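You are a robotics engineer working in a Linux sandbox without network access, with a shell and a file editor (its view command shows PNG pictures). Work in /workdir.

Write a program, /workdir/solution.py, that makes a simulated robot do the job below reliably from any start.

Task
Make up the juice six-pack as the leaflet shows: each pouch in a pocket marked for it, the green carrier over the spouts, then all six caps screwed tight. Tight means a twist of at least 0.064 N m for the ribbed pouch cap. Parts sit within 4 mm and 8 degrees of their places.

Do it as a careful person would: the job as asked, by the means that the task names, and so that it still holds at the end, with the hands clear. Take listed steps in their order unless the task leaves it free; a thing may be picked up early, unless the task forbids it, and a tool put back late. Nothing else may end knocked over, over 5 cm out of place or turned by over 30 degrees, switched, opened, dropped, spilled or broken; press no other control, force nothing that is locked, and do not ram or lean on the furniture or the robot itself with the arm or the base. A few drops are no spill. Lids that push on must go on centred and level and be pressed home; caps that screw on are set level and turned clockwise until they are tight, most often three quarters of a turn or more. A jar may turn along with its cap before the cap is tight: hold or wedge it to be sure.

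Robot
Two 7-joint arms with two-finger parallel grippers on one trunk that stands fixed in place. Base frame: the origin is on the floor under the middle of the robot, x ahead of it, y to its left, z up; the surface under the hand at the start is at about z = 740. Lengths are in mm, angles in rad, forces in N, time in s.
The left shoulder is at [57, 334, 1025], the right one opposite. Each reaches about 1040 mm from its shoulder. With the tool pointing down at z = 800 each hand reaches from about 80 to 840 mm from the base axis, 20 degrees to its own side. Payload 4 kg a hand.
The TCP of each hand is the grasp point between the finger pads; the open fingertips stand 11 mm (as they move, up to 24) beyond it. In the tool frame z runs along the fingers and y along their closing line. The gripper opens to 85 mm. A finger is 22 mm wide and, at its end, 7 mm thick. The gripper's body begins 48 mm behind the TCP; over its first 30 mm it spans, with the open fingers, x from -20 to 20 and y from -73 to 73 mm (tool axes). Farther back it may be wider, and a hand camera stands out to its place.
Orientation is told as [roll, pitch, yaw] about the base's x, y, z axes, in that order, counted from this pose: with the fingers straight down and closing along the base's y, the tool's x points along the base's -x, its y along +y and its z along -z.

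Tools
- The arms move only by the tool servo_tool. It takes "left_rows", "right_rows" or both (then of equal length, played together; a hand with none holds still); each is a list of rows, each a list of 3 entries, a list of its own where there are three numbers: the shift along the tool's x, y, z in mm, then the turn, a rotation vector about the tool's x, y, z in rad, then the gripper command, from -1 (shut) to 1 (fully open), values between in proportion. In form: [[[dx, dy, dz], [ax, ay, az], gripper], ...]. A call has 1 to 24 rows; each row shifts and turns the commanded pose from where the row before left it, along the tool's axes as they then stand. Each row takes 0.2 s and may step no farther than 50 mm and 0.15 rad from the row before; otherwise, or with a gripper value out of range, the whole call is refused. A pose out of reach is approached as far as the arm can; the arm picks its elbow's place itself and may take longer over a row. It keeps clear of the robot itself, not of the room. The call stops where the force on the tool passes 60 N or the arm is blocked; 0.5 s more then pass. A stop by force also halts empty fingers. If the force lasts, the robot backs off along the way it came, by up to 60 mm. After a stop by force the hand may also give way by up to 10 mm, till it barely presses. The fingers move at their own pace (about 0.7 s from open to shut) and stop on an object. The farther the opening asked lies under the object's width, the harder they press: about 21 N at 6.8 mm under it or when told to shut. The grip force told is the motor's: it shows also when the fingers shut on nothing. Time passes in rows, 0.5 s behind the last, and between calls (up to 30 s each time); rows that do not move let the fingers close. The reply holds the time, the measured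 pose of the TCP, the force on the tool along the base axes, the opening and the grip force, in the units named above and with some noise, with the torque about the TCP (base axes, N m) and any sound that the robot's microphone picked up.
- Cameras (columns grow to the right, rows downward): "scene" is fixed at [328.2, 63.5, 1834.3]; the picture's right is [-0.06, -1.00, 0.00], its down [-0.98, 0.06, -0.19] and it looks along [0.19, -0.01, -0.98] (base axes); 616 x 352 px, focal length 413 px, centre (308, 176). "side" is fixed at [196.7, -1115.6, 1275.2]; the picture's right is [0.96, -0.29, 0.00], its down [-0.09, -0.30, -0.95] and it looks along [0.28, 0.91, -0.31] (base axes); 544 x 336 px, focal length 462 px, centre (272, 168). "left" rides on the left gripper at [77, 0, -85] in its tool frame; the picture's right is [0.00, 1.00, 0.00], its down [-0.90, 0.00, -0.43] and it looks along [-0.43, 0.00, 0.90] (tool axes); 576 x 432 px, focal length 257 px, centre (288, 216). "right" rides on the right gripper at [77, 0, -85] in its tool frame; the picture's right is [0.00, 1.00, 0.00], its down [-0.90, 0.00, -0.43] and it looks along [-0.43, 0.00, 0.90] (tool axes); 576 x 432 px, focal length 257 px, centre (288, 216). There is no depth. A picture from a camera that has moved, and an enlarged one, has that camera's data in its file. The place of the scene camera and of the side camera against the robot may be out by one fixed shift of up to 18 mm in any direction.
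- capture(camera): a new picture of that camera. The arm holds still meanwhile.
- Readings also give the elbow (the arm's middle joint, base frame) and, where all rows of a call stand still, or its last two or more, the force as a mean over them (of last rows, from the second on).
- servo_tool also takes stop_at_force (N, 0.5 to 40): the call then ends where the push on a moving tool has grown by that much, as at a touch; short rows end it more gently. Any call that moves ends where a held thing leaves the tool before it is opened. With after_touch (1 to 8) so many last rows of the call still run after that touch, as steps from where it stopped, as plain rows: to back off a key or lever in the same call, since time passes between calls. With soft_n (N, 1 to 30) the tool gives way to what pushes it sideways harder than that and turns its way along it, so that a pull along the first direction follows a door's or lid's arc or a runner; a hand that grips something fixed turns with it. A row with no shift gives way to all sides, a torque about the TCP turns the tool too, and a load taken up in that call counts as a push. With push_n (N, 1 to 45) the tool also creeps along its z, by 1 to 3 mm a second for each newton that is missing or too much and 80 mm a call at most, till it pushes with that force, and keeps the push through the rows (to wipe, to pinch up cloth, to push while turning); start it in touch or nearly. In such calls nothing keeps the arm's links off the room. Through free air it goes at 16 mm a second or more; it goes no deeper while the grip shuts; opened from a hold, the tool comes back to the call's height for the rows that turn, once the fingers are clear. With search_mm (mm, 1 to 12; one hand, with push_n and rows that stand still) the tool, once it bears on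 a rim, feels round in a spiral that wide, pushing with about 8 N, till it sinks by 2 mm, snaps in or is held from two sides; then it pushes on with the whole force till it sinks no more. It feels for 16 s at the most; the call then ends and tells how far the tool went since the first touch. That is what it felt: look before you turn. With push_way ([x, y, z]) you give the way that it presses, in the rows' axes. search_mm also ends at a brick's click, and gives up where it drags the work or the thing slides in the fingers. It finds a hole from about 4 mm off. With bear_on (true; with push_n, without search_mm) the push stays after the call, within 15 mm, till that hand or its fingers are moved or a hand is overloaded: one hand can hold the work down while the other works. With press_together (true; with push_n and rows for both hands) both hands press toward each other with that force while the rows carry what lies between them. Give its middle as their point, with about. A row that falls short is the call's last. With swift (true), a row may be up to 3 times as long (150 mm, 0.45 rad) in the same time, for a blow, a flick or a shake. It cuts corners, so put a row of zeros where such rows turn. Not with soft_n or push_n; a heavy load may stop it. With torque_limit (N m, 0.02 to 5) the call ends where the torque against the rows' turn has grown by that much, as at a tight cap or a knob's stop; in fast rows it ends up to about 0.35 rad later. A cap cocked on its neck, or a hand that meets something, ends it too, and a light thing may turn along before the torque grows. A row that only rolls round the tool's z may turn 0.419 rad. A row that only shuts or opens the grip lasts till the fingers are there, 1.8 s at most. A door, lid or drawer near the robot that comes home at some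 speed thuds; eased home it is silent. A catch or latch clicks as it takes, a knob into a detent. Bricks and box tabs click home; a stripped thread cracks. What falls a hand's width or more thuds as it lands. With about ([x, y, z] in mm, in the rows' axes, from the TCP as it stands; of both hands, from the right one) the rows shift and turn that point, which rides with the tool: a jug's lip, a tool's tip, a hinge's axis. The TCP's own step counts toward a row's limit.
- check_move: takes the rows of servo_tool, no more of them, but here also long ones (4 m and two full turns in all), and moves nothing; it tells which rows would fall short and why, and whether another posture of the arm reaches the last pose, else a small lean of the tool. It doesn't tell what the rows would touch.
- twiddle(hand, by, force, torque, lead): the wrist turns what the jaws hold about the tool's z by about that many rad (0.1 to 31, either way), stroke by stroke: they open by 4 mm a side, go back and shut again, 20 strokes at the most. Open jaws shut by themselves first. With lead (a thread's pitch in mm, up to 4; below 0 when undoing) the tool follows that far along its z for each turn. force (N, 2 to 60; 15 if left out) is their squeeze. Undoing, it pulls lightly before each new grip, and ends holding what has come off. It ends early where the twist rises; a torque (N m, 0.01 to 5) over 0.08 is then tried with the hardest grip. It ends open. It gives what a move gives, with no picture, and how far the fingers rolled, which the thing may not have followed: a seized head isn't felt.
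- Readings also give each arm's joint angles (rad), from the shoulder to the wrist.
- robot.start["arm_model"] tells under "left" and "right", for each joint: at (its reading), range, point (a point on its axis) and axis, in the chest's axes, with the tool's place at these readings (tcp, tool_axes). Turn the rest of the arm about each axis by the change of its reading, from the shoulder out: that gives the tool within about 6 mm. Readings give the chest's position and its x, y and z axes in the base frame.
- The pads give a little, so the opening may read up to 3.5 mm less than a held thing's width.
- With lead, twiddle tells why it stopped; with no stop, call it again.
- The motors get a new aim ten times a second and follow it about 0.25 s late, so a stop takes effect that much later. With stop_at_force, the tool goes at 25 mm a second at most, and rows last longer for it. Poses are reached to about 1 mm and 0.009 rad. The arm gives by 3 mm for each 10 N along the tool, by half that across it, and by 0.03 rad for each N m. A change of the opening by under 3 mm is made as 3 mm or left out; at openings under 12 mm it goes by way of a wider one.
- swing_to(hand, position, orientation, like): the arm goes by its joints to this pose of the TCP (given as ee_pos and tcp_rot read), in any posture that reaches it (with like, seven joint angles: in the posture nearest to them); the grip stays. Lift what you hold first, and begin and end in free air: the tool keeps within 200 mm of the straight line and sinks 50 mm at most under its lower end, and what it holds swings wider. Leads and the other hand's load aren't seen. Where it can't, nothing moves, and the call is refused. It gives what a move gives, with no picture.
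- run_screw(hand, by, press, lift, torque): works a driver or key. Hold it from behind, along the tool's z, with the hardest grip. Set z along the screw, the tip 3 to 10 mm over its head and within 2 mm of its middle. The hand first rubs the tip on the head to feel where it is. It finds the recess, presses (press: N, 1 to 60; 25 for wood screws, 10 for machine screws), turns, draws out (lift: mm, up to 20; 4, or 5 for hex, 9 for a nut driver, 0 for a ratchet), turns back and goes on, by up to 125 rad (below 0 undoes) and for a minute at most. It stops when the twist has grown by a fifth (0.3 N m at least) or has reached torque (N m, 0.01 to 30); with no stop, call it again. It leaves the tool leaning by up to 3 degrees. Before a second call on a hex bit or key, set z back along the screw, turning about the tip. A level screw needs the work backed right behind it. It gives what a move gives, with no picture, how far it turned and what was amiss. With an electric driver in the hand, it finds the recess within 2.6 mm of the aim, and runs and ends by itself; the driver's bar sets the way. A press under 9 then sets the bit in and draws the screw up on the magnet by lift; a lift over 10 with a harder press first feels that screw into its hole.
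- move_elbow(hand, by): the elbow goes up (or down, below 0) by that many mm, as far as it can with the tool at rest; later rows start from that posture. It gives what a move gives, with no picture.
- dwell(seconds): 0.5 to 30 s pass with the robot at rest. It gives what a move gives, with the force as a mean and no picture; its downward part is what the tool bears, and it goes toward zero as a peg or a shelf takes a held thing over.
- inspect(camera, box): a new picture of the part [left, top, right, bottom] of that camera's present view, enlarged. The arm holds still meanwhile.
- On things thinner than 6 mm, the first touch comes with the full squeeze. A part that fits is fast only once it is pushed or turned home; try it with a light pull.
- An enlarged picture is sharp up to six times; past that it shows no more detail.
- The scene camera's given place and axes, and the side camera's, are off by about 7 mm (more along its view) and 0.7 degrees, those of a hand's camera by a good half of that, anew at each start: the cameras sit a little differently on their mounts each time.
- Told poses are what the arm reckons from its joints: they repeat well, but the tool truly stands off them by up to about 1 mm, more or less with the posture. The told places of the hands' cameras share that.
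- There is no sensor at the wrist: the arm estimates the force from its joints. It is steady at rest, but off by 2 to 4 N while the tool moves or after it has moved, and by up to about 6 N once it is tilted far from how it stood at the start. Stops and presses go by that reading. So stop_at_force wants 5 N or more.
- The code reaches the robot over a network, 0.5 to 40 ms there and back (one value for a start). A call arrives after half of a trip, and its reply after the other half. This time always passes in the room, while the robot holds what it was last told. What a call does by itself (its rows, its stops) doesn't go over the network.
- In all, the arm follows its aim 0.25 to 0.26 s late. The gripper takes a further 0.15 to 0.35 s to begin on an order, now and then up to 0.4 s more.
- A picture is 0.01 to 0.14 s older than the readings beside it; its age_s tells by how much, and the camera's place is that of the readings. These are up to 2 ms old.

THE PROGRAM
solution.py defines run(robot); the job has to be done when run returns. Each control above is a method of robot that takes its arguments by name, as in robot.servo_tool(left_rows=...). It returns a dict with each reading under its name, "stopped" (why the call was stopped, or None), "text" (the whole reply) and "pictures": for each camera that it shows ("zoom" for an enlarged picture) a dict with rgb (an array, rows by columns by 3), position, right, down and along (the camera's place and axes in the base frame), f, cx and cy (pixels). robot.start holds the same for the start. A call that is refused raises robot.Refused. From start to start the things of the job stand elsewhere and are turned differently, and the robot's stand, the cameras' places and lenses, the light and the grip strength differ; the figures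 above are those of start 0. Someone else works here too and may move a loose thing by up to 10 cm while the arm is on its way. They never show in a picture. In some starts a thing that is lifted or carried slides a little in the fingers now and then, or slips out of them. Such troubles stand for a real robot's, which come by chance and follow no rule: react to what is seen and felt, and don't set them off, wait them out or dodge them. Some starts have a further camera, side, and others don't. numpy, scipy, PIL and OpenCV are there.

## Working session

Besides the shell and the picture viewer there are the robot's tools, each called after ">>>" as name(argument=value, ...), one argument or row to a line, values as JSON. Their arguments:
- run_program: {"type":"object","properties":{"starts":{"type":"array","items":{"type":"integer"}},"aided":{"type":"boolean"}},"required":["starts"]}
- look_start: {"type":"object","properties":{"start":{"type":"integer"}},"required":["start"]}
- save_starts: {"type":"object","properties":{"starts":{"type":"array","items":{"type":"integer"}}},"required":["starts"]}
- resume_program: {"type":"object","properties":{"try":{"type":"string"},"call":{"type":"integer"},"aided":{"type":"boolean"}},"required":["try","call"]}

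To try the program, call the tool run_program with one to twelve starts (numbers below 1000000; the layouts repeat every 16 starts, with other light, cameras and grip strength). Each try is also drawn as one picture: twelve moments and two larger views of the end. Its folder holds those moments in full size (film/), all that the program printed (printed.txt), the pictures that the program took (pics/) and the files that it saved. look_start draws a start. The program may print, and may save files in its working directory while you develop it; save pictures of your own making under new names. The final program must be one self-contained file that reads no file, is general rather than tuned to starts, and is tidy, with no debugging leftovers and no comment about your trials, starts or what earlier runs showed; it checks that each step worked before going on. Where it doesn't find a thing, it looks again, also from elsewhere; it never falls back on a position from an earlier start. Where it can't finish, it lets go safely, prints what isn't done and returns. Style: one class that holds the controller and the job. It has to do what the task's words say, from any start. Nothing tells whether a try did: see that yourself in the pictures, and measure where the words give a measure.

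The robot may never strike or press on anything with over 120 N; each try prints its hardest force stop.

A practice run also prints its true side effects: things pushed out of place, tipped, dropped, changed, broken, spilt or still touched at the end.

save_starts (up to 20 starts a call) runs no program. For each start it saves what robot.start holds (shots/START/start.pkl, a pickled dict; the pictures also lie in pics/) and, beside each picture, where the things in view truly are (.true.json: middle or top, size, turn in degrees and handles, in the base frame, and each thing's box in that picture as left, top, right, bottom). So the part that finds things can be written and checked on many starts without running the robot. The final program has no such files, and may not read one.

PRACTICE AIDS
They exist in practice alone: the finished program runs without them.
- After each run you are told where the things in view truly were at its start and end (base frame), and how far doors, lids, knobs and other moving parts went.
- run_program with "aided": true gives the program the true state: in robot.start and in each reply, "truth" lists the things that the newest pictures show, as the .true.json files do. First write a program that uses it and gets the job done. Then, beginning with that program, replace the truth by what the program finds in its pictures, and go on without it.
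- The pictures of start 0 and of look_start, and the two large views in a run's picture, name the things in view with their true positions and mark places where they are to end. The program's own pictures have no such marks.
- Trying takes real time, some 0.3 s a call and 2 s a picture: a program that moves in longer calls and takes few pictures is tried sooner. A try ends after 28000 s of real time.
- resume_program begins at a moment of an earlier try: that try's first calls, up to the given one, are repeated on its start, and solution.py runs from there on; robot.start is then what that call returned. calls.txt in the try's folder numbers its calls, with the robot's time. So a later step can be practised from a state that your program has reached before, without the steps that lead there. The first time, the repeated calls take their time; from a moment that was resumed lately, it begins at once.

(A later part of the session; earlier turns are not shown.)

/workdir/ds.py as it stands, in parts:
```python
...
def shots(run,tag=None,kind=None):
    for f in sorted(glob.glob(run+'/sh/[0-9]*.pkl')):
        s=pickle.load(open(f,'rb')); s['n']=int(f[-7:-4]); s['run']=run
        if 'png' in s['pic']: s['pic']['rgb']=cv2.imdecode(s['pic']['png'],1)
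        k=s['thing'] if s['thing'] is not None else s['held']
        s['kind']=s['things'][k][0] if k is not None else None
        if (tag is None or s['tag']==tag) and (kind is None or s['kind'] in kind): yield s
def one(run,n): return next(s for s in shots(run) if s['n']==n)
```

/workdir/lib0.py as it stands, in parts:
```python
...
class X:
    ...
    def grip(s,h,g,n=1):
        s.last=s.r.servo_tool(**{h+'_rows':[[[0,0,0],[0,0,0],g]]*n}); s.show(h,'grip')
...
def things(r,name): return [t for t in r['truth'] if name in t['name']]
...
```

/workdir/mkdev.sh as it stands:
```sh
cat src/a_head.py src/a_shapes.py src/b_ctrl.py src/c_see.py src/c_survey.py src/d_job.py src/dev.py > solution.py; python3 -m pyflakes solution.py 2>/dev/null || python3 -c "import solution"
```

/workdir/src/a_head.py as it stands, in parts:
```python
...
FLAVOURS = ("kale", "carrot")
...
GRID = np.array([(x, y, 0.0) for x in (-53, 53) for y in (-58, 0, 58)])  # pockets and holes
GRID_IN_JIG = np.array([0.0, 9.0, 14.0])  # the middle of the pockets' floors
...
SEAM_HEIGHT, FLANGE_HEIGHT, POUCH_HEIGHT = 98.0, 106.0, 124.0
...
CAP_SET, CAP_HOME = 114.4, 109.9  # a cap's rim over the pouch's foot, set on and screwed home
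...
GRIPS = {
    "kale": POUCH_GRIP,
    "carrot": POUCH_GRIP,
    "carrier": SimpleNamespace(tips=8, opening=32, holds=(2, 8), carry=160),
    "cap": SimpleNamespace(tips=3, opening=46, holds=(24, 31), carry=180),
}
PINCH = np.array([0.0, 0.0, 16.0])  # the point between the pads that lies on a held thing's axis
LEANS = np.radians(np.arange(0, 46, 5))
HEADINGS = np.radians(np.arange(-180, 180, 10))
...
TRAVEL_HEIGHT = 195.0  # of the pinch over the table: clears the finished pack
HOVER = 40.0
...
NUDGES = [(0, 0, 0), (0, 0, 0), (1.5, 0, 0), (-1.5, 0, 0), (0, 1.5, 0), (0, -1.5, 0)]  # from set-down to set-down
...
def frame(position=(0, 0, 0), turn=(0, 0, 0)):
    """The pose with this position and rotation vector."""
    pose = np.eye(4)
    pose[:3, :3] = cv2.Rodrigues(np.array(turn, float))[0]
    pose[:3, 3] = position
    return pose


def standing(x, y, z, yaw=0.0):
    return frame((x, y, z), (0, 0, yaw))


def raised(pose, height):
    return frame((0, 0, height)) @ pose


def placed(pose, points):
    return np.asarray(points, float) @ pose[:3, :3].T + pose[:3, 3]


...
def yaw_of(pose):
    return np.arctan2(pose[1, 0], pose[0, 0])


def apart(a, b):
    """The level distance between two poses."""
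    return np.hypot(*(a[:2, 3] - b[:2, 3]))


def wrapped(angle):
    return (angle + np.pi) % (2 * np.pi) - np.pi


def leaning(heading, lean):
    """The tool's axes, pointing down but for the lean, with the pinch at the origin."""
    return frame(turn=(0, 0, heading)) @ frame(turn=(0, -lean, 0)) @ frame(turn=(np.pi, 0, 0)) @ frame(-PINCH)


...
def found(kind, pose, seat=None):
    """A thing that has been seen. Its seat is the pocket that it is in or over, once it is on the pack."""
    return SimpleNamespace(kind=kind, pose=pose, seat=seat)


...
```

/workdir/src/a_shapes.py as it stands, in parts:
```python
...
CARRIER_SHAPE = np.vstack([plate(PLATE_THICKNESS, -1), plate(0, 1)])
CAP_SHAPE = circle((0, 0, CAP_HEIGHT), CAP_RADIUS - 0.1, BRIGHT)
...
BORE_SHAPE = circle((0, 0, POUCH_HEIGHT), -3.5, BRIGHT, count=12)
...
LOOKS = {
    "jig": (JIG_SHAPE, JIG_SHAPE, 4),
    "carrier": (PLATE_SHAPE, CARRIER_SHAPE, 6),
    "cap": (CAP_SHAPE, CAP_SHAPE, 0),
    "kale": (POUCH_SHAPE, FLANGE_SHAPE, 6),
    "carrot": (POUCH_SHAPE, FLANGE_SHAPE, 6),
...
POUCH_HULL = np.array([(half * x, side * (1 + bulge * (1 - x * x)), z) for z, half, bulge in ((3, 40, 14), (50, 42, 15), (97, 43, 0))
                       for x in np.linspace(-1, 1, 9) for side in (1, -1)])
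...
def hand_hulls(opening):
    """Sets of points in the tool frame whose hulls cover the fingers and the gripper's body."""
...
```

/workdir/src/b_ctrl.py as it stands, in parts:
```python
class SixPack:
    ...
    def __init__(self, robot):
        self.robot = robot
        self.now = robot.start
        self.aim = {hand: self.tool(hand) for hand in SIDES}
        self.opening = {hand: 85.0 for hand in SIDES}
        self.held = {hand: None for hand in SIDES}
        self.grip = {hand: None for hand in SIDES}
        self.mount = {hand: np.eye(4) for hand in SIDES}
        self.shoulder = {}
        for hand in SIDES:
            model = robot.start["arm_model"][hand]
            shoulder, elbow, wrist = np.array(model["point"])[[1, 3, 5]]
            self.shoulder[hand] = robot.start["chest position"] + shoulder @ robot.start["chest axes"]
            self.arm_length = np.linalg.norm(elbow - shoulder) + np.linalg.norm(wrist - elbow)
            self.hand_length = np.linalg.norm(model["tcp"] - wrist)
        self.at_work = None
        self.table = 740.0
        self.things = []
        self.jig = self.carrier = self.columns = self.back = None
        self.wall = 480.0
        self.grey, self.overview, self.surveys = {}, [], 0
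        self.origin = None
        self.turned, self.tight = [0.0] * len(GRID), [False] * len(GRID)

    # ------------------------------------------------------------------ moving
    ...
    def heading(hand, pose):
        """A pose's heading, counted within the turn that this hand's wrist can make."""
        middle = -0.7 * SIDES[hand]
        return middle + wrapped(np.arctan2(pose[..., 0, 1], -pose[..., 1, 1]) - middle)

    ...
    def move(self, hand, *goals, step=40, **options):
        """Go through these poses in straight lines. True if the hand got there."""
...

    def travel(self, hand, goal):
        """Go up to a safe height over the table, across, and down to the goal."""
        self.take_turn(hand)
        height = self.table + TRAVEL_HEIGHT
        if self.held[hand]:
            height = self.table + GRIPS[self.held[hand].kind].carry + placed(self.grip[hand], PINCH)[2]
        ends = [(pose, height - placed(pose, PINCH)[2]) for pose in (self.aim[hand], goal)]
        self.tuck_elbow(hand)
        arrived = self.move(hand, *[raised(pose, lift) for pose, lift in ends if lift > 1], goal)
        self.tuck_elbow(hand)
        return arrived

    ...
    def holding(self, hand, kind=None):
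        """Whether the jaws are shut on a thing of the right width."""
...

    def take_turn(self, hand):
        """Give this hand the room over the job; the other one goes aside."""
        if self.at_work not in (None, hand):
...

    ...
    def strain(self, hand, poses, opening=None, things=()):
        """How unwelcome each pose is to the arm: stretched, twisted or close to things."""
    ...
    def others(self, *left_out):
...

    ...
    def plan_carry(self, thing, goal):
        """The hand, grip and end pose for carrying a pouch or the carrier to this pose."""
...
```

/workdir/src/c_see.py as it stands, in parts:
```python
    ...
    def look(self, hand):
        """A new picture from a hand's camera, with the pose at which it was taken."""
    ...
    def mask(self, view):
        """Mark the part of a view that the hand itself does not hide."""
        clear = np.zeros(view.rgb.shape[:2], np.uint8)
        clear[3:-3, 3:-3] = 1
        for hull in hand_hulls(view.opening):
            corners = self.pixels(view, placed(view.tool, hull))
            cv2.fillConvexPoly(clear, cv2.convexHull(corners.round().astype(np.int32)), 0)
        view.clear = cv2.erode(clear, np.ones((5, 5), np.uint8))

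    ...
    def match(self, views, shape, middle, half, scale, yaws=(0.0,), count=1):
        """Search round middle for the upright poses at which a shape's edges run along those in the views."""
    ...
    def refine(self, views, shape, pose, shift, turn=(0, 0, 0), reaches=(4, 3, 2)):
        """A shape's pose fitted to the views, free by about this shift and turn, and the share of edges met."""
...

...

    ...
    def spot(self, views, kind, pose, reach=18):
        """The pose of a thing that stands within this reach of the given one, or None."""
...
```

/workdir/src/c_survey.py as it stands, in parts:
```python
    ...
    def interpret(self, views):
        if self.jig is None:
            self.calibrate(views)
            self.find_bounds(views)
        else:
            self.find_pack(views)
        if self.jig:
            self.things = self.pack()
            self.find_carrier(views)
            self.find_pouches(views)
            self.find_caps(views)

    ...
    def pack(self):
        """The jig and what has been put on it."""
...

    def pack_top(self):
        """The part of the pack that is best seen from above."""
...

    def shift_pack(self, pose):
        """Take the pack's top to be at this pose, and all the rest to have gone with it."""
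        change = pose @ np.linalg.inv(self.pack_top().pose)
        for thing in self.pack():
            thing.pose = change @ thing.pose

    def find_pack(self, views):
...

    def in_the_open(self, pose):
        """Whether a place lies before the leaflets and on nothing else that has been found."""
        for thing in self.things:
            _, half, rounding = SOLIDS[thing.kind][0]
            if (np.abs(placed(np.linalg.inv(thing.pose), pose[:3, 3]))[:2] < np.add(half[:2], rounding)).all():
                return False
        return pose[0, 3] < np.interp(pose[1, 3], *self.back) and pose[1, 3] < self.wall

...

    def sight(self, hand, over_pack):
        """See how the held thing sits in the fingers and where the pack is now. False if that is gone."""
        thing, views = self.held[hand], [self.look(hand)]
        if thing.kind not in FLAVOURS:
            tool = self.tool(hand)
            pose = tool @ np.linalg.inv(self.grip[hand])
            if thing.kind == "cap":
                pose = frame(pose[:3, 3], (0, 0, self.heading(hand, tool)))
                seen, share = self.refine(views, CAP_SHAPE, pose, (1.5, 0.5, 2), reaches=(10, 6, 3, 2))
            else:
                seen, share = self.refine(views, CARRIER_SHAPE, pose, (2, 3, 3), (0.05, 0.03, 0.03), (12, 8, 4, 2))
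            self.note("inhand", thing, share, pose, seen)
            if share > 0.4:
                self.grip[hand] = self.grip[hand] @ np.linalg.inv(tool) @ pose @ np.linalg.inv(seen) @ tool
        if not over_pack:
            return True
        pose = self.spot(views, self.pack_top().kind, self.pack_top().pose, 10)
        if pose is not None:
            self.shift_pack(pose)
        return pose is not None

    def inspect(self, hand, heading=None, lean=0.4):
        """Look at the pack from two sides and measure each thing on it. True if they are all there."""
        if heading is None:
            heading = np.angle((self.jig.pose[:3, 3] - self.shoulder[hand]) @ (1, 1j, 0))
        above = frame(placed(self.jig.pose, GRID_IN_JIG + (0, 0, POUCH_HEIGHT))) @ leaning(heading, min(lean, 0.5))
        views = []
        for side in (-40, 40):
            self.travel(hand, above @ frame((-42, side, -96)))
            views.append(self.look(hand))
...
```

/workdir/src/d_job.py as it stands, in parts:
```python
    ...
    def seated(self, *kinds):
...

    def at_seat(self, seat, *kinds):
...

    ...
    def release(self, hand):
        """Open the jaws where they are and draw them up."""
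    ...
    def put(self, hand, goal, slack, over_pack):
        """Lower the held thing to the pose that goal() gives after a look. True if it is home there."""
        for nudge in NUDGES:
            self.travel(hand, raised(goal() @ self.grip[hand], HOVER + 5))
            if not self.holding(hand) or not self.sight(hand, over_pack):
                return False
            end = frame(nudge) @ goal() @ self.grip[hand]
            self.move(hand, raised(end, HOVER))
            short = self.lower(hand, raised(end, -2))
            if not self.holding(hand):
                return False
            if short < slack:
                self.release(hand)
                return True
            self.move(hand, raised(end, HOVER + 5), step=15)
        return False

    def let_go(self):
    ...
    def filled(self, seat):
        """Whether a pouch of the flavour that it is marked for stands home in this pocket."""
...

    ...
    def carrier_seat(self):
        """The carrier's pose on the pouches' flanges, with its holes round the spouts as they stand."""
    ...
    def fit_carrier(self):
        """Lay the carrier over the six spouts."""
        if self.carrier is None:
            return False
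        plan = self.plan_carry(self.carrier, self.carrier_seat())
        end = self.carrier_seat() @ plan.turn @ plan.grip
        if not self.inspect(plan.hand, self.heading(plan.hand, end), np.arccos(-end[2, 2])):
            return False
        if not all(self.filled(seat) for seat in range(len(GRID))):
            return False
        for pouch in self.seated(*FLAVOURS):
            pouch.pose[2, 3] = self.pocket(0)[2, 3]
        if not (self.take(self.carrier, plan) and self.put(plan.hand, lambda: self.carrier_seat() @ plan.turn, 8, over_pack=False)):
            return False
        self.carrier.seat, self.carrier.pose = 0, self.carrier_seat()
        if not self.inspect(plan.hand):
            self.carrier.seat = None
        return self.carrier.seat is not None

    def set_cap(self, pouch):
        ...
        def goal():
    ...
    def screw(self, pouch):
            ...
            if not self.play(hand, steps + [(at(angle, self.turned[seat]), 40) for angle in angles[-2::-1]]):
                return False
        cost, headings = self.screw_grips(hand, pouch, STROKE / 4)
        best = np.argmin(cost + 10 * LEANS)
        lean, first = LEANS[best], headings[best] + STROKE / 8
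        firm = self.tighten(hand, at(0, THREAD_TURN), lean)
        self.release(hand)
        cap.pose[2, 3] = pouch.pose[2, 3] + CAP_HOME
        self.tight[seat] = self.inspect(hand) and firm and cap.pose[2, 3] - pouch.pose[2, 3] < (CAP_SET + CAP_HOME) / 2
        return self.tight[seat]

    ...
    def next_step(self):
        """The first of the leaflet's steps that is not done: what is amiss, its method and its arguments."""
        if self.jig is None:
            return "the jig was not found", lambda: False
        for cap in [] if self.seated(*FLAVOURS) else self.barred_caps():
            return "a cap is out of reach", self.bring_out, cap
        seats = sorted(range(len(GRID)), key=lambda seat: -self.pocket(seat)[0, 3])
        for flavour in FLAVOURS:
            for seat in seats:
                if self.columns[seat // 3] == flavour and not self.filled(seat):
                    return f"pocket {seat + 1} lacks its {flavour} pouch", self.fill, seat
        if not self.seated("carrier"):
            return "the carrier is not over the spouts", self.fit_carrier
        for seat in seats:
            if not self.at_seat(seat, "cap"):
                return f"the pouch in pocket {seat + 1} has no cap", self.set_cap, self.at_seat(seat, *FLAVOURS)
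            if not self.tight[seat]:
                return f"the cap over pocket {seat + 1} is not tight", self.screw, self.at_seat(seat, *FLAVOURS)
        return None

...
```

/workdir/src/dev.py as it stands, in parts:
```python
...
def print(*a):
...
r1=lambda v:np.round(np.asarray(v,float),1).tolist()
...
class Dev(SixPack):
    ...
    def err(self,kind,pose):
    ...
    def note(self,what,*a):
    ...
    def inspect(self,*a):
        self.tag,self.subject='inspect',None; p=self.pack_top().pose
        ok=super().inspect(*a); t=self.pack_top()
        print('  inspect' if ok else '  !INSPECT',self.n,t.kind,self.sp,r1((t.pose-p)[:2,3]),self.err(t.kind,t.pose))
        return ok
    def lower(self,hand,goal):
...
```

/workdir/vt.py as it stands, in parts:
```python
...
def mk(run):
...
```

```bash
cd /workdir && cp -r src src_018 && python3 - <<'E'
import re
def sub(f,a,b):
    s=open(f).read(); assert s.count(a)==1,(f,a,s.count(a)); open(f,'w').write(s.replace(a,b))
f='src/c_survey.py'
s=open(f).read()
i=s.index('    def shift_pack(self, pose):'); j=s.index('    def in_the_open')
s=s[:i]+'''    def find_pack(self, views, reach):
        """Find the pack anew by its top. True if the views show it within this reach of where it was."""
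        top = self.pack_top()
        yaws = yaw_of(top.pose) + np.radians(np.arange(-45, 46, 3))
        near = self.match(views, LOOKS[top.kind][0], top.pose[:3, 3], (150, 150), 3, yaws)[0][1]
        pose = self.spot(views, top.kind, near, 6)
        if pose is None or np.linalg.norm(placed(pose, GRID) - placed(top.pose, GRID), axis=1).max() > reach:
            return False
        change = pose @ np.linalg.inv(top.pose)
        for thing in self.pack():
            thing.pose = change @ thing.pose
        return True

'''+s[j:]
s=s.replace("            self.find_pack(views)\n","            self.find_pack(views, np.inf)\n")
i=s.index('    def sight(self')
s=s[:i]+'''    def find_held(self, view):
        """Correct a hand's grip by how its view shows the cap or the carrier to sit in the fingers."""
        hand, kind = view.hand, self.held[view.hand].kind
        pose = view.tool @ np.linalg.inv(self.grip[hand])
        if kind == "cap":
            pose = standing(*pose[:3, 3], self.heading(hand, view.tool))
            seen, share = self.refine([view], CAP_SHAPE, pose, (1.5, 0.5, 2), reaches=(10, 6, 3, 2))
        elif kind == "carrier":
            seen, share = self.refine([view], CARRIER_SHAPE, pose, (2, 3, 3), (0.05, 0.03, 0.03), (12, 8, 4, 2))
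        else:
            return
        self.note("inhand", self.held[hand], share, pose, seen)
        if share > 0.3:
            self.grip[hand] = self.grip[hand] @ np.linalg.inv(view.tool) @ pose @ np.linalg.inv(seen) @ view.tool

    def overlook(self, hand, like=None):
        """Two views of the whole pack, with the hand turned about like this pose as far as it can be."""
        top = frame(placed(self.jig.pose, GRID_IN_JIG + (0, 0, POUCH_HEIGHT)))
        angles = np.array([(heading, lean) for heading in HEADINGS for lean in LEANS[:7]])
        pairs = np.array([[top @ leaning(*turn) @ frame((-42, side, -96)) for side in (-48, 48)] for turn in angles])
        pairs[..., 2, 3] += np.maximum(self.safe_height(hand) - (pairs[..., 2, 3] + pairs[..., 2, :3] @ PINCH), 0)
        cost = self.strain(hand, pairs, self.opening[hand]).reshape(-1, 2).sum(axis=1)
        if like is None:
            cost += 30 * (angles[:, 1] - 0.4) ** 2
        else:
            cost += 30 * (angles[:, 1] - np.arccos(-like[2, 2].clip(-1, 1))) ** 2
            cost += 3 * wrapped(angles[:, 0] - self.heading(hand, like)) ** 2
        views = []
        for pose in pairs[cost.argmin()]:
            self.travel(hand, pose)
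            views.append(self.look(hand))
        return views

    def inspect(self, hand, like=None):
        """Look at the pack from two sides and measure each thing on it. True if they are all there."""
        views, count = self.overlook(hand, like), len(self.things)
        if not self.find_pack(views, 15):
            return False
        if self.seated("carrier") and not self.seated("cap"):
            seen = self.refine(views, CARRIER_SHAPE, self.carrier.pose, (1, 1, 4), (0.05, 0.05, 0.01), (8, 5, 3, 2))[0]
            self.carrier_home = placed(seen, GRID)[:, 2].max() < self.carrier_seat()[2, 3] + 4.5
            self.note("inspect", self.carrier, 1, seen)
        for pouch in self.seated(*FLAVOURS):
            thing = self.at_seat(pouch.seat, "cap") or pouch
            covered = thing is pouch and self.seated("carrier")
            shape, shift = (BORE_SHAPE, (2, 2, 0)) if covered else (LOOKS[thing.kind][1], (2, 2, 3))
            pose, share = self.refine(views, shape, thing.pose, shift, reaches=(5, 3, 2) if covered else (8, 5, 3, 2))
            self.note("inspect", thing, share, pose)
            if share > 0.35:
                thing.pose = pose
            elif not covered:
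                self.things = self.others(thing)
        return len(self.things) == count
'''
open(f,'w').write(s)

sub('src/b_ctrl.py','''    def travel(self, hand, goal):
        """Go up to a safe height over the table, across, and down to the goal."""
        self.take_turn(hand)
        height = self.table + TRAVEL_HEIGHT
        if self.held[hand]:
            height = self.table + GRIPS[self.held[hand].kind].carry + placed(self.grip[hand], PINCH)[2]
        ends = [(pose, height - placed(pose, PINCH)[2]) for pose in (self.aim[hand], goal)]
''','''    def safe_height(self, hand):
        """The height of the pinch at which the hand, and what it holds, clears the things."""
        if self.held[hand] is None:
            return self.table + TRAVEL_HEIGHT
        return self.table + GRIPS[self.held[hand].kind].carry + placed(self.grip[hand], PINCH)[2]

    def travel(self, hand, goal):
        """Go up to a safe height, across, and down to the goal. True if the hand got there."""
        self.take_turn(hand)
        ends = [(pose, self.safe_height(hand) - placed(pose, PINCH)[2]) for pose in (self.aim[hand], goal)]
''')
sub('src/b_ctrl.py','''        self.origin = None
''','''        self.origin = None
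        self.carrier_home = False
''')
sub('src/c_see.py','''        """Mark the part of a view that the hand itself does not hide."""
        clear = np.zeros(view.rgb.shape[:2], np.uint8)
        clear[3:-3, 3:-3] = 1
        for hull in hand_hulls(view.opening):
''','''        """Mark the part of a view that neither the hand nor a pouch in it hides."""
        clear = np.zeros(view.rgb.shape[:2], np.uint8)
        clear[3:-3, 3:-3] = 1
        hulls, held = hand_hulls(view.opening), self.held[view.hand]
        if held and held.kind in FLAVOURS:
            hulls.append(placed(np.linalg.inv(self.grip[view.hand]), POUCH_HULL))
        for hull in hulls:
''')
f='src/d_job.py'
sub(f,'''        for nudge in NUDGES:
            self.travel(hand, raised(goal() @ self.grip[hand], HOVER + 5))
            if not self.holding(hand) or not self.sight(hand, over_pack):
                return False
            end = frame(nudge) @ goal() @ self.grip[hand]
            self.move(hand, raised(end, HOVER))
            short = self.lower(hand, raised(end, -2))
            if not self.holding(hand):
                return False
            if short < slack:
                self.release(hand)
                return True
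            self.move(hand, raised(end, HOVER + 5), step=15)
        return False
''','''        def hover():
            return self.travel(hand, raised(goal() @ self.grip[hand], HOVER + 5)) and self.holding(hand)

        for nudge in NUDGES:
            if not hover():
                return False
            view = self.look(hand)
            if over_pack and not self.find_pack([view], 3):
                if not (self.find_pack(self.overlook(hand, self.aim[hand]), 15) and hover()):
                    return False
                view = self.look(hand)
            self.find_held(view)
            end = frame(nudge) @ goal() @ self.grip[hand]
            self.move(hand, raised(end, HOVER))
            short = self.lower(hand, raised(end, -2))
            if not self.holding(hand):
                return False
            if short < slack:
                self.release(hand)
                return True
            self.move(hand, raised(end, HOVER + 5), step=15)
        return False
''')
sub(f,'''        """Lay the carrier over the six spouts."""
        if self.carrier is None:
            return False
        plan = self.plan_carry(self.carrier, self.carrier_seat())
        end = self.carrier_seat() @ plan.turn @ plan.grip
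        if not self.inspect(plan.hand, self.heading(plan.hand, end), np.arccos(-end[2, 2])):
            return False
        if not all(self.filled(seat) for seat in range(len(GRID))):
            return False
''','''        """Lay the carrier over the six spouts, or lay it anew if it hangs on one."""
        if self.carrier is None:
            return False
        plan = self.plan_carry(self.carrier, self.carrier_seat())
        if not self.inspect(plan.hand, self.carrier_seat() @ plan.turn @ plan.grip):
            return False
        if self.carrier_home or not all(self.filled(seat) for seat in range(len(GRID))):
            return self.carrier_home
''')
sub(f,'''        if not self.inspect(plan.hand):
            self.carrier.seat = None
        return self.carrier.seat is not None
''','''        if not self.inspect(plan.hand):
            self.carrier.seat = None
        return self.carrier_home
''')
sub(f,'''        if not self.seated("carrier"):
            return "the carrier''','''        if not self.carrier_home:
            return "the carrier''')
sub(f,"cap.pose[2, 3] - pouch.pose[2, 3] < (CAP_SET + CAP_HOME) / 2","cap.pose[2, 3] - pouch.pose[2, 3] < CAP_HOME + 3.2")
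f='src/dev.py'
s=open(f).read()
i=s.index('    def sight(self'); j=s.index('    def inspect(self')
s=s[:i]+'''    def find_pack(self,views,reach):
        p=self.pack_top().pose; ok=super().find_pack(views,reach); t=self.pack_top()
        print('  pack' if ok else ('  (pack' if reach<5 else '  !PACK'),self.n,reach,t.kind,self.sp,r1((t.pose-p)[:2,3]),r1(np.degrees(wrapped(yaw_of(t.pose)-yaw_of(p)))),self.err(t.kind,t.pose))
        return ok
    def put(self,*a,**k):
        self.tag,self.subject='sight',None
        ok=super().put(*a,**k)
        if not ok: print('  !PUT',self.now['time'],self.now[a[0]+'_opening'],r1(self.now[a[0]+'_ee_pos']))
        return ok
    def screw(self,*a):
        ok=super().screw(*a)
        if not ok: print('  !SCREW',self.now['time'])
        return ok
'''+s[j:]
s=s.replace("""        print('  inspect' if ok else '  !INSPECT',self.n,t.kind,self.sp,r1((t.pose-p)[:2,3]),self.err(t.kind,t.pose))""","""        if not ok: print('  !INSPECT',self.n)""")
open(f,'w').write(s)
E
sh mkdev.sh; cat > q.py <<'E'
from vt import *
for run in ['runs/018_start1','runs/018_start6','runs/018_start8','runs/018_start13']:
    out=[]
    for s in shots(run,'sight'):
        S=mk(run); S.things=[found(*t) for t in s['things']]; h=s['hand']
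        S.mount=s['mount']; S.grey=s['grey']; S.jig=S.things[0]; S.carrier=next((t for t in S.things if t.kind=='carrier'),None)
        S.held[h]=S.things[s['held']]; S.grip[h]=s['grip']
        if S.held[h].kind=='carrier' or (S.held[h].kind=='cap' and not S.seated('carrier')): continue
        v=view(S,s); sp=[]; S.note=lambda *a:sp.append(a[2:])
        p=S.pack_top().pose; t=time.time(); ok=S.find_pack([v],3)
        out.append(f"{s['n']}{'+' if ok else '-'}{sp[0][0]:.2f}/{sp[0][1]:.2f}/{apart(p,S.pack_top().pose):.1f}")
    print(run,time.time()-t,' '.join(out))
E
python3 q.py
```

```text
runs/018_start1 0.2528712749481201 13-0.28/0.22/0.0 22-0.28/0.36/0.0 31-0.29/0.36/0.0 40-0.29/0.35/0.0 49-0.29/0.39/0.0
runs/018_start6 0.20914578437805176 9+0.42/0.88/1.3 13+0.62/1.00/0.2 17+0.72/0.94/0.0 21+0.39/0.70/0.4 25+0.55/0.81/0.7 29+0.38/0.72/0.7 40+0.43/0.54/1.8 47-0.21/0.02/0.0 63-0.21/0.00/0.0 72+0.40/0.64/0.6 79+0.31/0.58/0.4 86+0.41/0.49/0.3 93+0.35/0.42/0.4 100-0.32/0.36/0.0 109-0.33/0.36/0.0 118-0.34/0.39/0.0 127-0.32/0.37/0.0 136-0.33/0.36/0.0
runs/018_start8 0.19720673561096191 9+0.43/0.93/1.8 13+0.61/0.75/1.4 17+0.76/0.73/1.6 21+0.39/0.85/1.0 25+0.52/0.82/0.5 29-0.36/0.35/0.0 40+0.46/0.59/0.6 47+0.42/0.75/0.6 54+0.37/0.75/1.0 61+0.40/0.60/0.6 68+0.43/0.59/0.3 75+0.33/0.57/0.4
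runs/018_start13 0.21558165550231934 9+0.64/0.77/0.6 13+0.71/0.68/0.8 17-0.43/0.33/0.0 21+0.39/0.94/1.0 25+0.49/0.89/0.8 29+0.56/0.78/0.2 40+0.41/0.80/0.5 47+0.29/0.75/0.7 54-0.18/0.66/0.0 63+0.51/0.70/0.8 70+0.38/0.71/0.8 77+0.35/0.51/0.5 84+0.34/0.45/0.1
```

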